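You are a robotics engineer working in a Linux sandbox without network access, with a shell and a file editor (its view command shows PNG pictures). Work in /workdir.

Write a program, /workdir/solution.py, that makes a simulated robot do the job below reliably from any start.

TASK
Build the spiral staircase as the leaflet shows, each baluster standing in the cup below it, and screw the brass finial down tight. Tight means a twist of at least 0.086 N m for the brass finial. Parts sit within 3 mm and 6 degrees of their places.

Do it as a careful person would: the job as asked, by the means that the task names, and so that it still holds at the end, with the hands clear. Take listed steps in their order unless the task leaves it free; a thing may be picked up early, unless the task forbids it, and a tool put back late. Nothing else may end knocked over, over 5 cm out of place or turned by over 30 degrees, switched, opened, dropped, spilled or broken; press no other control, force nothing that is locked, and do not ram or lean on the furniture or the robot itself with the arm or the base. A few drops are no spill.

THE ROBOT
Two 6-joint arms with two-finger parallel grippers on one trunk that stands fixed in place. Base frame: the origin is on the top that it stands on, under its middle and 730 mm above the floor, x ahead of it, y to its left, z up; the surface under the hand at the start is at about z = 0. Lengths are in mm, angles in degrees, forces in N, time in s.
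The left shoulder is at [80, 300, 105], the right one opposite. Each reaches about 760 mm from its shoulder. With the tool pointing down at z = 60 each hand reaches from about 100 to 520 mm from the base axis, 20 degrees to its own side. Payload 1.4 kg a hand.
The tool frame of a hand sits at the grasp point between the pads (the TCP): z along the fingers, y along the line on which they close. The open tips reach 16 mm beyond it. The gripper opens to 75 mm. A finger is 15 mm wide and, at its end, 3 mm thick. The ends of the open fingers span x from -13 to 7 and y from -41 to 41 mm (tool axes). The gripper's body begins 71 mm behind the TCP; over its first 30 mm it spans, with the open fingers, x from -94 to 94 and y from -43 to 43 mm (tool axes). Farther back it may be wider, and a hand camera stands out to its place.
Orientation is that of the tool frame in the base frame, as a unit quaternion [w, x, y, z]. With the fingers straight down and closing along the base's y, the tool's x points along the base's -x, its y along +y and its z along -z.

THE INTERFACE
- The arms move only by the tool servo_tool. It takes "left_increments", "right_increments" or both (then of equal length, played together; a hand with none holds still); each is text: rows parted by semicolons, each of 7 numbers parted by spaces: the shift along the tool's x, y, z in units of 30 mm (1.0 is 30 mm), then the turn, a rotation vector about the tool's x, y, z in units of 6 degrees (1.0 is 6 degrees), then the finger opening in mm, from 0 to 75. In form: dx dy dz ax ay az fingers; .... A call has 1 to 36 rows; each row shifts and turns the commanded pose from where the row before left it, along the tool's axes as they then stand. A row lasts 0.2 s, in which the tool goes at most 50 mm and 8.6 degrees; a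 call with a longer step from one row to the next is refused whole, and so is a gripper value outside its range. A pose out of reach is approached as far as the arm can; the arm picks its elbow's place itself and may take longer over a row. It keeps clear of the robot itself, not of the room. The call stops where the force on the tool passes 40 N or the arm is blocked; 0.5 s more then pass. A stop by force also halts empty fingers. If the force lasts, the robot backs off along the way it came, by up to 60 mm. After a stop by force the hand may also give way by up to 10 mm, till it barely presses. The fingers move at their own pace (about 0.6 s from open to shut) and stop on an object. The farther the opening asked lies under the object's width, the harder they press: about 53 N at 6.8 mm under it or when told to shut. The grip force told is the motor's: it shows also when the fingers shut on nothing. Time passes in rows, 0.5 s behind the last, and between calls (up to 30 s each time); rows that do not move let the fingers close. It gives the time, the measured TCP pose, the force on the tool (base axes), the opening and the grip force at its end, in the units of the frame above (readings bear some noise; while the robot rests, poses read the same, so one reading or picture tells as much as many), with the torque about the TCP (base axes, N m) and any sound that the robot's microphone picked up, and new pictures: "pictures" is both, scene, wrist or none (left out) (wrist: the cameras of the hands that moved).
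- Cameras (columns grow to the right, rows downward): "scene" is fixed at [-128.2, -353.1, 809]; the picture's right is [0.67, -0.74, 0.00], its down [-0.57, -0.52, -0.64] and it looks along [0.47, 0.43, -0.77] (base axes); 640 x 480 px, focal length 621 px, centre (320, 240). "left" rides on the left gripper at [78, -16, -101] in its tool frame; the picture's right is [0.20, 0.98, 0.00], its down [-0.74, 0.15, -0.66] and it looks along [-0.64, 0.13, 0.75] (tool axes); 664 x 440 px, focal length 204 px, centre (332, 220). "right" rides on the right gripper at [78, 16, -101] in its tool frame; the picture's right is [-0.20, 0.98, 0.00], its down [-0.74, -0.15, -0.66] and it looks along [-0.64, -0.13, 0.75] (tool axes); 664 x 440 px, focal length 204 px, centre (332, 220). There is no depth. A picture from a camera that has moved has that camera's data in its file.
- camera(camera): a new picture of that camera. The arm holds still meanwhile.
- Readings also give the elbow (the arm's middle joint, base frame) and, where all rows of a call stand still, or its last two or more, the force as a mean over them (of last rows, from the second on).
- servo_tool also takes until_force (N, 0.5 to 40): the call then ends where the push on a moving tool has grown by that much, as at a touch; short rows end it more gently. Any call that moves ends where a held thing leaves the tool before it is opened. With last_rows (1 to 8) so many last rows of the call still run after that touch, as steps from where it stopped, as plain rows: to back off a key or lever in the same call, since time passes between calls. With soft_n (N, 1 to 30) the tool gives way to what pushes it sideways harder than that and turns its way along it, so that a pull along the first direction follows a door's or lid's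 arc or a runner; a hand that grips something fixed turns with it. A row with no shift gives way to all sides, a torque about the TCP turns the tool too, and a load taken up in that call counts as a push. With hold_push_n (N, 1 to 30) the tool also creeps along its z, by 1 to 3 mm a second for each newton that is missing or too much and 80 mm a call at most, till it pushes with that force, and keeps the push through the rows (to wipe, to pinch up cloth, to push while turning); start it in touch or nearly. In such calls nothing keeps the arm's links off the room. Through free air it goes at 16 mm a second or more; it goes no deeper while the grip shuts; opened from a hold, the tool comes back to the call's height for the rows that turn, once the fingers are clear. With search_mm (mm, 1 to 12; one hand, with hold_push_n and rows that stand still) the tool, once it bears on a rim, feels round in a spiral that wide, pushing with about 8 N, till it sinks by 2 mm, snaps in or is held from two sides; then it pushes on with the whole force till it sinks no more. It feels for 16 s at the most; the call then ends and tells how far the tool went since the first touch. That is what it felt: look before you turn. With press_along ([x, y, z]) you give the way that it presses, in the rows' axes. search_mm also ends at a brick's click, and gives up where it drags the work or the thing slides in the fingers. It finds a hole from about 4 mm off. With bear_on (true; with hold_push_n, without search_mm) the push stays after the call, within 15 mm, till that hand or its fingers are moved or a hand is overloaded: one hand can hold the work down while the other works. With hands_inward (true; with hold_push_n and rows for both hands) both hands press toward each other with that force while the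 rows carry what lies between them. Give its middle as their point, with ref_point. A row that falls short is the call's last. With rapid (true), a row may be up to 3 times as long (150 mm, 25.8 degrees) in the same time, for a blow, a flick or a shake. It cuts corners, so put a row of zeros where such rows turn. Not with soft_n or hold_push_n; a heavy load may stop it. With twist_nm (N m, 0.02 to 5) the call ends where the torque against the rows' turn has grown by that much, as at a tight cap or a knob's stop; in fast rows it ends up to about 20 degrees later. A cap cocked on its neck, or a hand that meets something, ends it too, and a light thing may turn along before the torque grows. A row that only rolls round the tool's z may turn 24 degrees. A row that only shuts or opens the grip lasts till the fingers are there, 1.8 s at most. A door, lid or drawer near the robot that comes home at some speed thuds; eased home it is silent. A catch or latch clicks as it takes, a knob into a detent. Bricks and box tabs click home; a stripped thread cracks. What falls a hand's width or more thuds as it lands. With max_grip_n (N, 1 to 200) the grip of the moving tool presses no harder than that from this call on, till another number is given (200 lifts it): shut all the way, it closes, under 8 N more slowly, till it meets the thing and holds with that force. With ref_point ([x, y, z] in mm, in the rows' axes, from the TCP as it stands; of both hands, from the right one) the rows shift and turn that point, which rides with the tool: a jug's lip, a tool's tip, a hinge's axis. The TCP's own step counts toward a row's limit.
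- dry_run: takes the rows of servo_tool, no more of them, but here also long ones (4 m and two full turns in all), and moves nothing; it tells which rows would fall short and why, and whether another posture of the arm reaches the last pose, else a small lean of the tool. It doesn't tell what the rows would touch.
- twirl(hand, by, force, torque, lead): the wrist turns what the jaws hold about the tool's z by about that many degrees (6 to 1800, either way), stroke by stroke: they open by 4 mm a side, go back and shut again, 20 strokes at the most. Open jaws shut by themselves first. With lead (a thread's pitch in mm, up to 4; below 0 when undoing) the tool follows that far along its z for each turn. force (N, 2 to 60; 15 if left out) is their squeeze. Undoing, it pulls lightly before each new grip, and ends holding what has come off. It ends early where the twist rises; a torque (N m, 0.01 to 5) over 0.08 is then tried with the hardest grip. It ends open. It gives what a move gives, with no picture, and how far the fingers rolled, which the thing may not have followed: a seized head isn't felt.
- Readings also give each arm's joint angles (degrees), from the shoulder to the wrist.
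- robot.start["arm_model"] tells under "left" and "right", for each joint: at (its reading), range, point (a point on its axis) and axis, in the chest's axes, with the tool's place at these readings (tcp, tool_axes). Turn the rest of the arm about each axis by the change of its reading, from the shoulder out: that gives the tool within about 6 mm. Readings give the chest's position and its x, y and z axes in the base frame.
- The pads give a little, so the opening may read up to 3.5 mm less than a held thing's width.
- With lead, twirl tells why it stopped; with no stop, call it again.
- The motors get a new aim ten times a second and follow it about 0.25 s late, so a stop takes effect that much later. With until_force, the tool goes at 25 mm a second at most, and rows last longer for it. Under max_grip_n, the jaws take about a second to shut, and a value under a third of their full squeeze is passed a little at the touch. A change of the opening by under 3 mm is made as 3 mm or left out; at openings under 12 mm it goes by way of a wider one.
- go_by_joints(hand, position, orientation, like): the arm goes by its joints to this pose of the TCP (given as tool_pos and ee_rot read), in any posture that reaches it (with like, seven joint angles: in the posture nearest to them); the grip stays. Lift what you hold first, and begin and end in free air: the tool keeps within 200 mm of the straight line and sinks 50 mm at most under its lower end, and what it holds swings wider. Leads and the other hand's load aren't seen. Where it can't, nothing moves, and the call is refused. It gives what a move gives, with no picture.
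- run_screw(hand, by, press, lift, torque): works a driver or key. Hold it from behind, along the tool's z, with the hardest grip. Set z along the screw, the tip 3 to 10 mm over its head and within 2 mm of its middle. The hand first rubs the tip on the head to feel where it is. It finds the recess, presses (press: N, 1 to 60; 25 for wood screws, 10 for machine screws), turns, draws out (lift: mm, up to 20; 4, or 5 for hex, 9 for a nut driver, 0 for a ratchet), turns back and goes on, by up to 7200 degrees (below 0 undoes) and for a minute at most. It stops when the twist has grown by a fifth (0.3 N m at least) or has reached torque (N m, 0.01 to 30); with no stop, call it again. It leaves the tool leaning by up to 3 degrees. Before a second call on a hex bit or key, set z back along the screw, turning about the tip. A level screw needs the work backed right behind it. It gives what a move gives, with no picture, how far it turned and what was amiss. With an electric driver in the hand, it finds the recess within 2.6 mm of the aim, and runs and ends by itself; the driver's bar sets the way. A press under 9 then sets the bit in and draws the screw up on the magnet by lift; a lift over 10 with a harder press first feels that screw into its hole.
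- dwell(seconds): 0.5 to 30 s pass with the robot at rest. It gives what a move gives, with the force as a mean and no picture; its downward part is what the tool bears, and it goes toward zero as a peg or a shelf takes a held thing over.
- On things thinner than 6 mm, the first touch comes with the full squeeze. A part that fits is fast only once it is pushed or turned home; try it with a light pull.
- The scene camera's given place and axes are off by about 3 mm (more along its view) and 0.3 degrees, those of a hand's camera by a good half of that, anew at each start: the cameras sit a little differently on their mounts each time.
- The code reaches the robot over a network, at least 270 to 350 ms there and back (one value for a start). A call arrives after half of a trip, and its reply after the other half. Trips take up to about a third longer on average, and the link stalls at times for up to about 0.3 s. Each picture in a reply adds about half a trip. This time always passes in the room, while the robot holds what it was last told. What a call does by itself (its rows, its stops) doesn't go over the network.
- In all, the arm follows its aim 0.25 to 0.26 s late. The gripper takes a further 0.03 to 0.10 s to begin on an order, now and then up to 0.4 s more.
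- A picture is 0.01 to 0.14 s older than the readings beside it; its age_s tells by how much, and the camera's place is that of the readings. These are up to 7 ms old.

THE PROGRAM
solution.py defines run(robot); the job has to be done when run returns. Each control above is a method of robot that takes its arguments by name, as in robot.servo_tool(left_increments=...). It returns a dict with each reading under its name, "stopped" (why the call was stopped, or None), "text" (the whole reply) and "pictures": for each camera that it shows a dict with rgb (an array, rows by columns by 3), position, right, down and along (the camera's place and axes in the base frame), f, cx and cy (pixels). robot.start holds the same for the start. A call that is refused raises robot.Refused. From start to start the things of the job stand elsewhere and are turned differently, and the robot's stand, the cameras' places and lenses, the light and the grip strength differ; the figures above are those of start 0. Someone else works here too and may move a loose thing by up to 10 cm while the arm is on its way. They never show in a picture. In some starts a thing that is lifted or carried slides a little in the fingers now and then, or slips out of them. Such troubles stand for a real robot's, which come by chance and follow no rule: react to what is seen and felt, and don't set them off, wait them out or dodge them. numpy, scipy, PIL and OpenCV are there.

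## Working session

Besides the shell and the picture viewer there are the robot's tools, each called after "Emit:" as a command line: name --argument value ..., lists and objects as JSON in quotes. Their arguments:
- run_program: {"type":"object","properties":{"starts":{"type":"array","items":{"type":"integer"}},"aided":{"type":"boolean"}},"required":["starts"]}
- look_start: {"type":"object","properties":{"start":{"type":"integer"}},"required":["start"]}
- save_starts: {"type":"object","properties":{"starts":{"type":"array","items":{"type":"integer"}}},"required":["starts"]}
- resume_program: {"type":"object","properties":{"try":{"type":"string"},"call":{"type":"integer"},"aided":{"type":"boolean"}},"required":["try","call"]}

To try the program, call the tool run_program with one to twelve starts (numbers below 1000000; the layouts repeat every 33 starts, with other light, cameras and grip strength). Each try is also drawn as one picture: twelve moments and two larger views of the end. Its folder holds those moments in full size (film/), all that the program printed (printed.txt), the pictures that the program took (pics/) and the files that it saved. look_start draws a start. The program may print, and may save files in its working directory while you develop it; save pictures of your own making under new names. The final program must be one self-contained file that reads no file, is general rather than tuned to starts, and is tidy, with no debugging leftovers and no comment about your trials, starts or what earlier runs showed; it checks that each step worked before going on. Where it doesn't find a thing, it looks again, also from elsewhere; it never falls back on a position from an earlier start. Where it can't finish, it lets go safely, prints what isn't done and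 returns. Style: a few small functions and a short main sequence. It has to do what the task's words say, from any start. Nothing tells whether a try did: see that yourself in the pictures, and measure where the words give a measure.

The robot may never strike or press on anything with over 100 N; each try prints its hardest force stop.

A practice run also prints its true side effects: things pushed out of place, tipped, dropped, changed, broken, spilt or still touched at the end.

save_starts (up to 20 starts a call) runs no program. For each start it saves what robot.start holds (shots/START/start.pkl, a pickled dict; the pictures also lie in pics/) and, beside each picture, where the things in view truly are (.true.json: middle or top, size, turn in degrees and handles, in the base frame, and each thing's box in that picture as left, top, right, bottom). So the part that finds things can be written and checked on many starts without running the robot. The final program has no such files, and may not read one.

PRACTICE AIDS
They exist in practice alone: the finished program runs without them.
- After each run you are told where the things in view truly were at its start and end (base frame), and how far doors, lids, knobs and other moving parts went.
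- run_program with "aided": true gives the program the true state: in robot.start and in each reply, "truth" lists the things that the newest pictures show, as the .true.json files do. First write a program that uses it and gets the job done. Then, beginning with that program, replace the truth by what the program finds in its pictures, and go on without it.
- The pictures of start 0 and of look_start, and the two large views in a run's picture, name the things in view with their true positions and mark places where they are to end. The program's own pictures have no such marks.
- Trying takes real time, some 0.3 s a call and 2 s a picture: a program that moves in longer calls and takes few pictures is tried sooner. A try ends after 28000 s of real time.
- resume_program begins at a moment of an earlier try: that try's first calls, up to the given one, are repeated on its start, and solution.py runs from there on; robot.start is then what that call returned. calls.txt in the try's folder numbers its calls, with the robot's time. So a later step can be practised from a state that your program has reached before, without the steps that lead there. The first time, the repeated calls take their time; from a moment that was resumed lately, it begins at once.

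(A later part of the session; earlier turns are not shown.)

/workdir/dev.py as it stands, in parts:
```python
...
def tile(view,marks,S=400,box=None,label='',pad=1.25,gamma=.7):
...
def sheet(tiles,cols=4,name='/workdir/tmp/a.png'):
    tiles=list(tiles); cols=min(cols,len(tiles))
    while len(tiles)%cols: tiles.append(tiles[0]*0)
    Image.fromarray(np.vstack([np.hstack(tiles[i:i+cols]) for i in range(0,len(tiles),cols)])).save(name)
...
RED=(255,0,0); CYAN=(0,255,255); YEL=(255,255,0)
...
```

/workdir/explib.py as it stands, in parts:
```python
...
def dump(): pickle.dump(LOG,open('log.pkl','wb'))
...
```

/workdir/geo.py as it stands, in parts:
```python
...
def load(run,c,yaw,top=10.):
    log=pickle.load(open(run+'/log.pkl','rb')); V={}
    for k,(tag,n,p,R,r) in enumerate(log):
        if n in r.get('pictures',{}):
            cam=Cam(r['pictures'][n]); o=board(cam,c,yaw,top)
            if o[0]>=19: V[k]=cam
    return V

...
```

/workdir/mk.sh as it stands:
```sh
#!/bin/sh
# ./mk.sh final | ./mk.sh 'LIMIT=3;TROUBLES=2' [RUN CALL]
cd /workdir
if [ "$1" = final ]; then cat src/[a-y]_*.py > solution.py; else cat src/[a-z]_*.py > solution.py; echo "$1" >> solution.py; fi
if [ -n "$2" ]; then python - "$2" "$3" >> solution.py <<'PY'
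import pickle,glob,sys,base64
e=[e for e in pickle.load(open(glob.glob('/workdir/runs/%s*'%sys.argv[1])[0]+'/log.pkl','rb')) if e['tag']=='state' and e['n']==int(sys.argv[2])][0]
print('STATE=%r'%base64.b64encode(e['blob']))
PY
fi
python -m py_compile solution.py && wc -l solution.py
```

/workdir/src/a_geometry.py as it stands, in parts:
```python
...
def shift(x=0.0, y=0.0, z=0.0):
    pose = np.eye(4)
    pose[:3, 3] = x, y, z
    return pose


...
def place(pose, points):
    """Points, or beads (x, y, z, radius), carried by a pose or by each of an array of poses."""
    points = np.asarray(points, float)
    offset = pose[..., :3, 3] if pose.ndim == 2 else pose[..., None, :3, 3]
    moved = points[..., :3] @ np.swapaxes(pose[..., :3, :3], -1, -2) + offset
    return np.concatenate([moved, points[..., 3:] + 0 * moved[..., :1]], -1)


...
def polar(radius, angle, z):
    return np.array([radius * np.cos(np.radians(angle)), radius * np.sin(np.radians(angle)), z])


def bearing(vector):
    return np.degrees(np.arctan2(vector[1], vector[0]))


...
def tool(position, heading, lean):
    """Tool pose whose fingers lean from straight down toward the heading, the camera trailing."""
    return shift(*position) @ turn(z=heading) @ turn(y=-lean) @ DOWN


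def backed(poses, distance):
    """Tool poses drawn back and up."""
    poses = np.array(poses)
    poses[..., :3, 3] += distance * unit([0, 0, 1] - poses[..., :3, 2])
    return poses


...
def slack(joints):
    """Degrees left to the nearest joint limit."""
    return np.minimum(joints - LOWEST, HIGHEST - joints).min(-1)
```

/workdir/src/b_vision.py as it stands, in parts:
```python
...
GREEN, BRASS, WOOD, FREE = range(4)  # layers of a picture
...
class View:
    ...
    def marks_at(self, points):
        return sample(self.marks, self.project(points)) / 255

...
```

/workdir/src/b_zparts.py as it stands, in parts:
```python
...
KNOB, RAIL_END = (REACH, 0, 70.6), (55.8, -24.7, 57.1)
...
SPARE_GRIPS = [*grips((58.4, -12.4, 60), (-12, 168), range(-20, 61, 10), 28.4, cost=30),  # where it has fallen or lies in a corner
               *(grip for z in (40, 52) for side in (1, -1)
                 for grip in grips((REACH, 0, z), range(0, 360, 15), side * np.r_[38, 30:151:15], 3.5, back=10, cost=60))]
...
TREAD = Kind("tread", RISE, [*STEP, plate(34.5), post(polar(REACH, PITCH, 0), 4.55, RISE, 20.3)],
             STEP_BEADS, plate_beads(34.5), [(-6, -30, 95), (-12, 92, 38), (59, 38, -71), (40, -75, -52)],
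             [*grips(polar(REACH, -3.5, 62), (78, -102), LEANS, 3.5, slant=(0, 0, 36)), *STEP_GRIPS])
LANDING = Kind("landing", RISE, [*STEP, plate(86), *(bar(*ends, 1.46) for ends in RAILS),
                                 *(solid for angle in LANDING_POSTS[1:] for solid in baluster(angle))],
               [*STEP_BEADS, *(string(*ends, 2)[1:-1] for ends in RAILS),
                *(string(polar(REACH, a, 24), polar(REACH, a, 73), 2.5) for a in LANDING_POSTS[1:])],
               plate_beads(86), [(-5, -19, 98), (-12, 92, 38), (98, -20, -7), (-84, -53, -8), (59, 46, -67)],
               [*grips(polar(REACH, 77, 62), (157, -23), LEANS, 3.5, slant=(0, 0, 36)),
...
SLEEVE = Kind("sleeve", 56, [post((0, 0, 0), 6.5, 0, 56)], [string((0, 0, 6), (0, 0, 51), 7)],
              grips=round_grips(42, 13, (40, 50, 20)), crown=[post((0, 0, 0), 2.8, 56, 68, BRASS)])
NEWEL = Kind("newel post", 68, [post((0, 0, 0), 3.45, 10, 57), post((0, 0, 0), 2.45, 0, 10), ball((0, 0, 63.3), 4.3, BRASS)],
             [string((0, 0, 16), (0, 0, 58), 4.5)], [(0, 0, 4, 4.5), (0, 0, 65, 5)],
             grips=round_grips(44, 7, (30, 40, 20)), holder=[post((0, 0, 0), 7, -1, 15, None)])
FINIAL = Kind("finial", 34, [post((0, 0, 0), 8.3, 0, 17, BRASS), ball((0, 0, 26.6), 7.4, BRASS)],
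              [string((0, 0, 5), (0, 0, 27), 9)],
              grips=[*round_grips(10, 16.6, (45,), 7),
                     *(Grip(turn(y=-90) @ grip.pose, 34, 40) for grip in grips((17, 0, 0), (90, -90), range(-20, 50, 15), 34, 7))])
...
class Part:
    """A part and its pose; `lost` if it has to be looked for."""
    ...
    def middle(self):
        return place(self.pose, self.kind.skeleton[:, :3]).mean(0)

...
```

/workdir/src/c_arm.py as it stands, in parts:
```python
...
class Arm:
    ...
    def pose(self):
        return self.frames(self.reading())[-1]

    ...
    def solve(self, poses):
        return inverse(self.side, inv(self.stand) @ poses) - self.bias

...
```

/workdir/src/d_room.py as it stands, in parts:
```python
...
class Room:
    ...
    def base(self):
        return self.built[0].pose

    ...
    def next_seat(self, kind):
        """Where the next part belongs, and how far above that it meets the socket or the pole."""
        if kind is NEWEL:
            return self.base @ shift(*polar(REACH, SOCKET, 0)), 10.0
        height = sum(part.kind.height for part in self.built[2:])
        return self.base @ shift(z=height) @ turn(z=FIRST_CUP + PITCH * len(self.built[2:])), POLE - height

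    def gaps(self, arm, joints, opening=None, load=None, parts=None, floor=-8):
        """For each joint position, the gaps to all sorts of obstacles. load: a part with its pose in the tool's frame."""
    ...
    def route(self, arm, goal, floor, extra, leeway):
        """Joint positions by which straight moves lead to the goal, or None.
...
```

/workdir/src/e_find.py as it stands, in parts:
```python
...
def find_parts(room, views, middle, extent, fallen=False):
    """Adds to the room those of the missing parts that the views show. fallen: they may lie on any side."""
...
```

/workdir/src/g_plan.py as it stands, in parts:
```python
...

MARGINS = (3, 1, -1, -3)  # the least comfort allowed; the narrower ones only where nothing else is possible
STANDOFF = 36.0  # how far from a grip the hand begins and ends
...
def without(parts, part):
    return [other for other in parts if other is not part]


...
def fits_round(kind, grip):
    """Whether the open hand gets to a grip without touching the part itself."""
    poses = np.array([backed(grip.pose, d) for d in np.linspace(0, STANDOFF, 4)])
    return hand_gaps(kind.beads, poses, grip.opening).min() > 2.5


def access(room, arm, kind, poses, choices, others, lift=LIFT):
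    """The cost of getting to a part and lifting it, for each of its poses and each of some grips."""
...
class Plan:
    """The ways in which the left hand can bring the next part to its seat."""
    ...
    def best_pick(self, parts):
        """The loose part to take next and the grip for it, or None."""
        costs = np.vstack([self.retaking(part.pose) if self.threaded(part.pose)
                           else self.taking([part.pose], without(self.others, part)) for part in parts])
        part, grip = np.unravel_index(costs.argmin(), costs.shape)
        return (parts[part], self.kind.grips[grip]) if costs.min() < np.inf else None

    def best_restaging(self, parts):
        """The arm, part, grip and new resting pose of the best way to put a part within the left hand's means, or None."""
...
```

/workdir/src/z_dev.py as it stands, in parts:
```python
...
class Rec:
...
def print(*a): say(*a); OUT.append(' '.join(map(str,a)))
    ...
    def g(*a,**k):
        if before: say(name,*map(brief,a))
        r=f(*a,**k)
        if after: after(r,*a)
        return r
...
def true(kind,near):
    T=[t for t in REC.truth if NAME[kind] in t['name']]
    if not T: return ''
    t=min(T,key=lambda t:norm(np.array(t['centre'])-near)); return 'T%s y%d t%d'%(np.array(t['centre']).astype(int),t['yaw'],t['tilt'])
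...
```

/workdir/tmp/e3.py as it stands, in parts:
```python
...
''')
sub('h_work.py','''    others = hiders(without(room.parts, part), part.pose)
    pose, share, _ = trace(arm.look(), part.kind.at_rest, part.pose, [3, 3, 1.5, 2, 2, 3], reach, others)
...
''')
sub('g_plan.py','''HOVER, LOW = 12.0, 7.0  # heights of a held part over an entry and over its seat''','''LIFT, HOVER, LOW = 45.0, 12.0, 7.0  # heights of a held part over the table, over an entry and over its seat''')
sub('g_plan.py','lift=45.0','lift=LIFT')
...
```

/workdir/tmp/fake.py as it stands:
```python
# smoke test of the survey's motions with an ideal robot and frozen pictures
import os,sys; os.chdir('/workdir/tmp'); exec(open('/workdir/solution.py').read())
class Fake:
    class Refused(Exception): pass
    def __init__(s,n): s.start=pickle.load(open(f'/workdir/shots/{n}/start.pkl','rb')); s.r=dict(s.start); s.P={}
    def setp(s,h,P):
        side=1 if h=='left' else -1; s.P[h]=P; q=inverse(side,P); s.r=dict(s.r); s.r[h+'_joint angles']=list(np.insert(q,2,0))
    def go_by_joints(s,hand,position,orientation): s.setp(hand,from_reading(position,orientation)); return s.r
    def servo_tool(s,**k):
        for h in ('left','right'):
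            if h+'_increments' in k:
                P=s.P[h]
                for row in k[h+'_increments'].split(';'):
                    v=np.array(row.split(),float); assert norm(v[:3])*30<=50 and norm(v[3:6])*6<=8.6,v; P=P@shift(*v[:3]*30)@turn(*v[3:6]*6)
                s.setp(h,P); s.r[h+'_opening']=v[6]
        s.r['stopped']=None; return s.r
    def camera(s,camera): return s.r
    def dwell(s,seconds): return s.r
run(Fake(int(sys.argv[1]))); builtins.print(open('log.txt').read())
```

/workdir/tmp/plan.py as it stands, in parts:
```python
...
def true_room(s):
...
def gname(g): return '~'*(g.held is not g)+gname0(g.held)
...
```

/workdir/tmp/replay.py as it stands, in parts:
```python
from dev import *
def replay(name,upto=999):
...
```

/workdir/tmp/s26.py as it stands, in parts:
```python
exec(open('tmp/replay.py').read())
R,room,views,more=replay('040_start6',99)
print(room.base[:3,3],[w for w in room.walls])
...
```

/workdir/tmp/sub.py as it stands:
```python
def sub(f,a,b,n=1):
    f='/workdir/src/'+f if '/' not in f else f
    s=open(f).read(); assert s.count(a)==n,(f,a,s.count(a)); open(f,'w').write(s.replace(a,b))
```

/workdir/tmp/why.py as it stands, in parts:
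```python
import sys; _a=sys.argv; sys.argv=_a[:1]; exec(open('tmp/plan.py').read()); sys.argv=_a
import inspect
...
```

```bash
cd /workdir; grep -n "walls\|  tread\|  landing\|  sleeve\|  newel\|  finial\|found" runs/037_start6/log.txt | head -20 | cut -c1-150; grep "restage\|Trouble" runs/037_start6/log.txt | cut -c1-150; python - <<'EOF'
import json,glob
T={}
for f in glob.glob('/workdir/shots/6/pics/*.true.json'):
    for t in json.load(open(f))['things']: T[t['name'],tuple(t['centre'])]=t
for t in T.values(): print(t['name'],t['centre'],t['yaw'],t.get('tilt'),end=' | ')
EOF
```

```text
3:  74   193    found; missing ['tread']
4:  86   243    found; missing []
5:  86   243 walls [454.  538.6 538.6 196.  204.  346.    8. ] base [384.6 143.6  14. ] -88
9:  86   243     landing [383.7 334.2  36.2] y134 T[369 325  36] y132 t11
10:  86   243     tread [156.3  29.   35.5] y142 T[134  27  35] y140 t17
11:  86   243     tread [478.5 -23.3  40.3] y-88 T[454 -32  42] y-90 t0
12:  86   243     tread [384.8 -26.3  41.4] y-89 T[362 -32  42] y-90 t0
13:  86   243     tread [ 456.1 -117.6   39.8] y-9 T[ 429 -126   40] y-11 t17
14:  86   243     tread [ 321.5 -133.8   39.4] y117 T[ 293 -140   40] y115 t17
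15:  86   243     sleeve [261.  124.1  29.5] y22 T[242 120  33] y-90 t0
16:  86   243     newel [262.7  74.3  36.9] y25 T[242  70  39] y-90 t0
17:  86   243     finial [292.7 -32.5  10.1] y132 T[271 -34  14] y-43 t93
18:  86   243     tread [226.4 187.2  36. ] y165 T[209 182  37] y164 t18
19:  86   243     tread [663.2 -51.4  36.6] y120 T[635 -66  35] y119 t17
269: 626  1717 search  tread [660.4 -29.   41.3]
270: 644  1763    found; missing []
271: 644  1763    found; missing []
276: 646  1775 search  tread [658.8 -28.3  41.6]
277: 664  1824    found; missing []
278: 664  1824    found; missing []
 479  1326 restage  right tread@[ 423. -129.    7.] 78/40 [168.7 -12.9   2.8]
 505  1411 Trouble: the left arm was stopped: out of reach.
 510  1420 Trouble: the left arm was stopped: out of reach.
 515  1428 Trouble: the left arm was stopped: out of reach.
 520  1437 Trouble: the left arm was stopped: out of reach.
 525  1446 Trouble: the left arm was stopped: out of reach.
 530  1454 Trouble: the left arm was stopped: out of reach.
 624  1708 Trouble: neither hand can get at the next tread.
 644  1763 Trouble: neither hand can get at the next tread.
 664  1824 Trouble: neither hand can get at the next tread.
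 684  1885 Trouble: neither hand can get at the next tread.
 704  1948 Trouble: neither hand can get at the next tread.
 724  2007 Trouble: neither hand can get at the next tread.
tiled stair base [366.0, 136.0, 109.0] -89.0 0 | stair tread [134.0, 27.0, 35.0] 140.0 17 | stair tread [293.0, -140.0, 40.0] 115.0 17 | stair tread [362.0, -32.0, 42.0] -90.0 0 | stair tread [429.0, -126.0, 40.0] -11.0 17 | stair tread [454.0, -32.0, 42.0] -90.0 0 | stair tread [635.0, -66.0, 35.0] 119.0 17 | stair tread [209.0, 182.0, 37.0] 164.0 18 | stair landing [369.0, 325.0, 36.0] 132.0 11 | brass finial [271.0, -34.0, 14.0] -43.0 93 | glazed side panel [433.0, -294.0, 45.0] -90.0 0 | glazed side panel [471.0, -294.0, 45.0] -90.0 0 | glazed roof panel [352.0, -282.0, 9.0] -90.0 0 | glazed roof panel [260.0, -282.0, 9.0] -90.0 0 | crested ridge [445.0, -490.0, 21.0] -90.0 0 | cactus house footing [320.0, -490.0, 56.0] -90.0 0 | 
```

```bash
cd /workdir; export OMP_NUM_THREADS=1; cat > tmp/s46.py <<'EOF'
import sys; sys.argv=sys.argv[:1]
exec(open('tmp/plan.py').read())
exec(open('tmp/replay.py').read().replace('from dev import *',''))
R,r0,views,more=replay('037_start6'); print([[np.round(p,2).tolist() for p in w] for w in r0.walls])
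room=R.room(624); room.walls=r0.walls
for a in room.arms: a.aim=a.solve(tool(a.root+polar(180,20*a.side,250),20*a.side,35))
parts=[p for p in room.loose if p.kind is TREAD]; print([p.middle() for p in parts])
for room.margin in MARGINS:
    for arm in room.arms:
        G=TREAD.grips+SPARE_GRIPS; c=access(room,arm,TREAD,[parts[0].pose],G,without(room.parts,parts[0]))[0]
        print(room.margin,arm.name,[(gname(G[i]),round(c[i])) for i in np.argsort(c)[:6] if c[i]<np.inf])
    plan=Plan(room,TREAD,room.parts); m=plan.best_restaging(parts); print(m and (m[0].name,gname(m[2]),m[3][:3,3]))
tr=true_room(6); print(tr.walls)
EOF
python tmp/s46.py 2>&1 | cut -c1-330
```

```text
[[[0.0, -1.0, 0.0, 454.0]], [[-1.0, 0.0, 0.22, 538.63], [0.0, -1.0, 0.0, 8.0], [0, 0, 1, -275]], [[-1.0, 0.0, 0.22, 538.63], [0.0, 1.0, 0.0, 251.0]], [[0.0, 1.0, 0.0, 196.0], [-1.0, 0.0, 0.0, 228.63], [0, 0, 1, -20]], [[0.0, 1.0, 0.0, 204.0], [-1.0, 0.0, 0.0, 413.63], [0, 0, 1, -88]], [[0.0, 1.0, 0.0, 346.0], [-1.0, 0.0, 0.0, 22
[array([660.42, -28.97,  41.28])]
3 left []
3 right []
None
1 left []
1 right []
None
-1 left []
-1 right []
None
-3 left []
-3 right []
None
[[(0, -1, 0, 465)], [(-1, 0, 0.2, 525), (0, -1, 0, -20), (0, 0, 1, -275)], [(0, 1, 0, 217), (0, 0, 1, -88), (-1, 0, 0, 402)], [(-1, 0, 0.2, 525), (0, 1, 0, 227)], [(0, 1, 0, 202), (0, 0, 1, -20), (-1, 0, 0, 212)], [(0, 1, 0, 352), (0, 0, 1, -155), (-1, 0, 0, 212)]]
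```

```bash
cd /workdir; export OMP_NUM_THREADS=1; cat > tmp/s46.py <<'EOF'
import sys; sys.argv=sys.argv[:1]
exec(open('tmp/plan.py').read())
exec(open('tmp/replay.py').read().replace('from dev import *',''))
for name in ('037_start6','040_start6'):
    R,room,views,more=replay(name,86); del room.park; print(room.base[:3,3],[w[0][3] for w in room.walls],room.walls[1][1][3],[a.stand[:3,3] for a in room.arms])
    find_parts(room,views+more,room.base[:2,3],450)
    for a in room.arms: a.aim=a.solve(tool(a.root+polar(180,20*a.side,250),20*a.side,35))
    parts=sorted([p for p in room.loose if p.kind is TREAD],key=lambda p:-p.pose[0,3])[:1]; print([p.middle() for p in parts]); room.loose=parts
    for room.margin in (3,-3):
        for arm in room.arms:
            G=TREAD.grips+SPARE_GRIPS; c=access(room,arm,TREAD,[parts[0].pose],G,without(room.parts,parts[0]))[0]
            print(room.margin,arm.name,[(gname(G[i]),round(c[i])) for i in np.argsort(c)[:6] if c[i]<np.inf])
    arm=room.right; G=[g for g in G if fits_round(TREAD,g)]; q=arm.solve(np.array([parts[0].pose@g.pose for g in G])); s=slack(q); print([(gname(G[i]),round(s[i],1),room.gaps(arm,q[i],parts=room.built)[0].round().tolist()) for i in np.argsort(-s)[:5]])
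EOF
python tmp/s46.py 2>&1 | cut -c1-500
```

```text
[384.63 143.62  14.  ] [np.float64(454.0), np.float64(538.6313562474245), np.float64(538.6313562474245), np.float64(196.0), np.float64(204.0), np.float64(346.0)] 8.0 [array([32.89, -1.84, -8.08]), array([29.25, -1.45, -1.02])]
[array([660.4 , -28.97,  41.28])]
3 left []
3 right []
-3 left []
-3 right []
[('b-80/50', np.float64(69.1), [40.0, 32.0, -14.0, -34.0, 446.0, 0.0, 61.0, 66.0, 28.0, 44.0]), ('b-95/50', np.float64(68.4), [40.0, 32.0, -15.0, -35.0, 442.0, -4.0, 81.0, 84.0, 34.0, 46.0]), ('-102/50', np.float64(66.8), [40.0, 32.0, 9.0, -11.0, 440.0, -6.0, 93.0, 91.0, 50.0, 47.0]), ('~-102/50', np.float64(66.6), [40.0, 32.0, 9.0, -11.0, 441.0, -5.0, 69.0, 79.0, 51.0, 46.0]), ('b-90/45', np.float64(65.2), [40.0, 32.0, 15.0, -5.0, 440.0, -6.0, 78.0, 87.0, 61.0, 47.0])]
[384.04 143.92  14.  ] [np.float64(458.0), np.float64(538.039852639276), np.float64(538.039852639276), np.float64(192.0), np.float64(200.0), np.float64(342.0)] 6.0 [array([31.8 , -0.62, -8.3 ]), array([25.26,  3.15, -0.88])]
[array([657.8 , -28.63,  37.82])]
3 left []
3 right []
-3 left []
-3 right []
[('b-80/50', np.float64(69.0), [40.0, 32.0, -18.0, -38.0, 450.0, -2.0, 57.0, 63.0, 25.0, 47.0]), ('b-95/50', np.float64(68.0), [40.0, 32.0, -19.0, -39.0, 446.0, -6.0, 77.0, 80.0, 30.0, 49.0]), ('-102/50', np.float64(66.9), [40.0, 32.0, 6.0, -14.0, 444.0, -8.0, 89.0, 89.0, 46.0, 50.0]), ('~-102/50', np.float64(66.6), [40.0, 32.0, 6.0, -14.0, 445.0, -7.0, 66.0, 76.0, 47.0, 49.0]), ('b-90/45', np.float64(65.2), [40.0, 32.0, 12.0, -8.0, 444.0, -8.0, 75.0, 83.0, 57.0, 50.0])]
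```

View /workdir/shots/6/pics/000_scene.png

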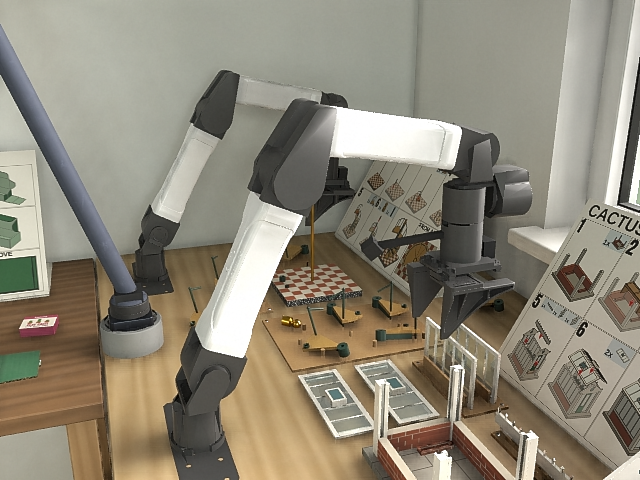

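```bash
cd /workdir; export OMP_NUM_THREADS=1; cat > tmp/s46.py <<'EOF'
import sys; sys.argv=sys.argv[:1]
exec(open('tmp/plan.py').read())
exec(open('tmp/replay.py').read().replace('from dev import *',''))
R,room,views,more=replay('040_start6',86); del room.park
find_parts(room,views+more,room.base[:2,3],450)
for a in room.arms: a.aim=a.solve(tool(a.root+polar(180,20*a.side,250),20*a.side,35))
parts=sorted([p for p in room.loose if p.kind is TREAD],key=lambda p:-p.pose[0,3])[:1]; P=parts[0].pose; print(P[:3,3],bearing(P[:3,0]),place(P,KNOB)); room.loose=parts
pickle.dump((room.walls,P,room.right.bias,room.right.stand),open('tmp/s46.pkl','wb'))
arm=room.right; G=[g for g in TREAD.grips+SPARE_GRIPS if fits_round(TREAD,g)]; out=[]
for g in G:
    T=np.array([backed(P@g.pose,d) for d in (0,18,36)]+[shift(z=45)@P@g.pose]); q=arm.solve(T); ga=room.gaps(arm,q,opening=g.opening,parts=room.built); out.append((min(ga.min(),2*slack(q).min()-4),gname(g),round(slack(q).min()),ga.min(0).round().astype(int).tolist()))
for o in sorted(out,key=lambda o:-o[0])[:10]: print(o)
V=sorted(views+more,key=lambda v:-v.marks_at(place(P,TREAD.skeleton[:,:3]))[:,FREE].mean()/norm(v.eye-P[:3,3]))[:3]
w=room.walls[1]; foot,end=w[0][3],w[1][3]
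edge=np.array([(foot+.22*z,end,z) for z in range(0,276,5)]+[(x,end,0) for x in range(int(foot),720,5)])
sheet([tile(v,[(np.vstack([place(P,TREAD.corners),edge]),None),(edge,RED)],420,pad=1.3) for v in V],3)
EOF
python tmp/s46.py 2>&1 | cut -c1-300
```

```text
[690.42 -69.52   1.33] 119.89522424233797 [640.87 -24.28  66.17]
(np.float64(-6.254044424531703), 'b-75/45', 57, [40, 32, 14, -6, 447, -5, 53, 38, 46, 43])
(np.float64(-7.475245773492496), 'b-105/45', 59, [40, 32, 13, -7, 445, -7, 89, 89, 58, 51])
(np.float64(-8.178154799284417), 'b-90/45', 60, [40, 32, 12, -8, 444, -8, 70, 75, 57, 47])
(np.float64(-11.287199642086208), 'b-105/38', 47, [40, 32, 32, 12, 441, -11, 96, 87, 81, 49])
(np.float64(-11.77118925950625), 'b-120/45', 54, [40, 32, 17, -3, 430, -12, 115, 88, 70, 51])
(np.float64(-12.577863357519355), 'b-105/38', 48, [40, 32, 20, 0, 439, -13, 97, 86, 69, 48])
(np.float64(-13.67306082825348), '~-102/50', 57, [40, 32, 10, -10, 430, -14, 115, 88, 69, 51])
(np.float64(-14.084111171480899), '-102/50', 62, [40, 32, 6, -14, 444, -8, 86, 89, 46, 50])
(np.float64(-14.397820220805997), '~-102/50', 62, [40, 32, 6, -14, 445, -7, 62, 65, 47, 45])
(np.float64(-14.400699706001397), 'b-120/45', 54, [40, 32, 6, -14, 428, -13, 116, 87, 70, 50])
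```

View /workdir/tmp/a.png

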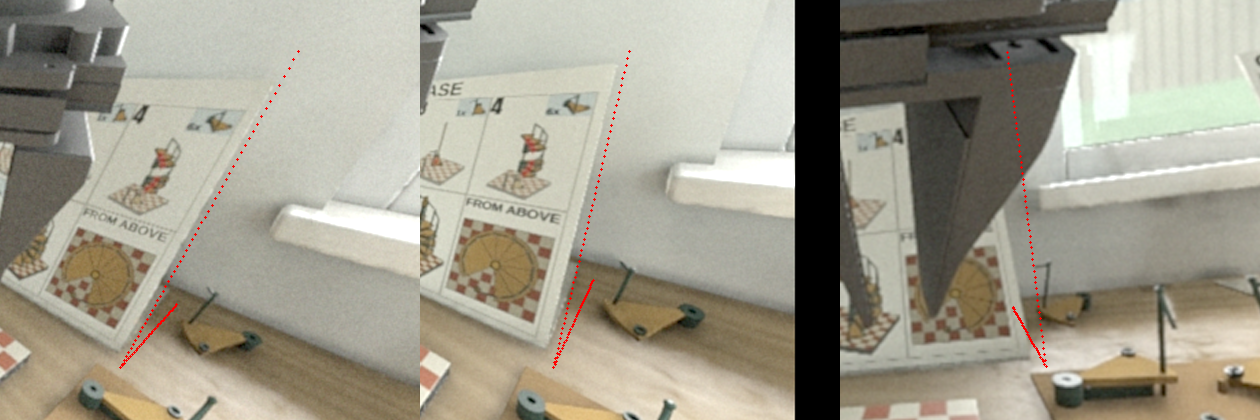

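```bash
cd /workdir; export OMP_NUM_THREADS=1; cat > tmp/e1.py <<'EOF'
exec(open('/workdir/tmp/sub.py').read())
sub('g_plan.py','MARGINS = (3, 1, -1, -3)','MARGINS = (3, 1, -1, -3, -9)')
sub('h_work.py','    for room.margin in MARGINS:\n','    for room.margin in MARGINS if room.left.mishaps and not room.left.load else MARGINS[:-1]:\n')
EOF
python tmp/e1.py; cat > tmp/s46.py <<'EOF'
import sys; sys.argv=sys.argv[:1]
exec(open('tmp/plan.py').read())
exec(open('tmp/replay.py').read().replace('from dev import *',''))
for name in ('037_start6','040_start6'):
    R,room,views,more=replay(name,86); del room.park
    find_parts(room,views+more,room.base[:2,3],450)
    for a in room.arms: a.aim=a.solve(tool(a.root+polar(180,20*a.side,250),20*a.side,35))
    parts=sorted([p for p in room.loose if p.kind is TREAD],key=lambda p:-p.pose[0,3])[:1]; room.loose=parts+[p for p in room.loose if p.kind in(LANDING,SLEEVE,FINIAL)]
    for k in (NEWEL,*[TREAD]*6): room.built.append(Part(k,room.next_seat(k)[0]))
    room.margin=-9; t=time.time(); plan=Plan(room,TREAD,room.parts); print(plan.best_pick(parts)); m=plan.best_restaging(parts); print(m and (m[0].name,gname(m[2]),m[3][:3,3]),time.time()-t)
    arm,part,g,_=m; arm.opening=g.opening
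    for extra,leeway in ((0,0),(60,0),(60,3),(60,6)): r=room.route(arm,arm.solve(backed(part.pose@g.pose,STANDOFF)),20,extra,leeway); print(r is not None and len(r),end=' ')
    arm.aim=arm.solve(shift(z=45)@part.pose@g.pose); arm.load=Part(TREAD,inv(g.pose)); arm.opening=3; room.loose.remove(part)
    for extra,leeway in ((0,0),(60,0),(60,3),(60,6)): r=room.route(arm,arm.solve(shift(z=45)@m[3]@g.pose),20,extra,leeway); print(r is not None and len(r),end=' ')
EOF
python tmp/s46.py 2>&1 | cut -c1-300
```

```text
None
('right', 'b-75/45', array([230.66, -89.3 ,   2.77])) 4.830775022506714
3 3 3 2 3 4 3 4 None
('left', 'b-105/45', array([111.55,  46.55,  14.71])) 5.015574216842651
3 4 4 3 2 2 2 2 
```

```bash
cd /workdir; export OMP_NUM_THREADS=1; cp -r src bak/src_041; ./mk.sh 'LIMIT=99;TROUBLES=12'; python tmp/fake.py 0 2>&1 | tail -1 | cut -c1-200
```

```text
2079 solution.py
```

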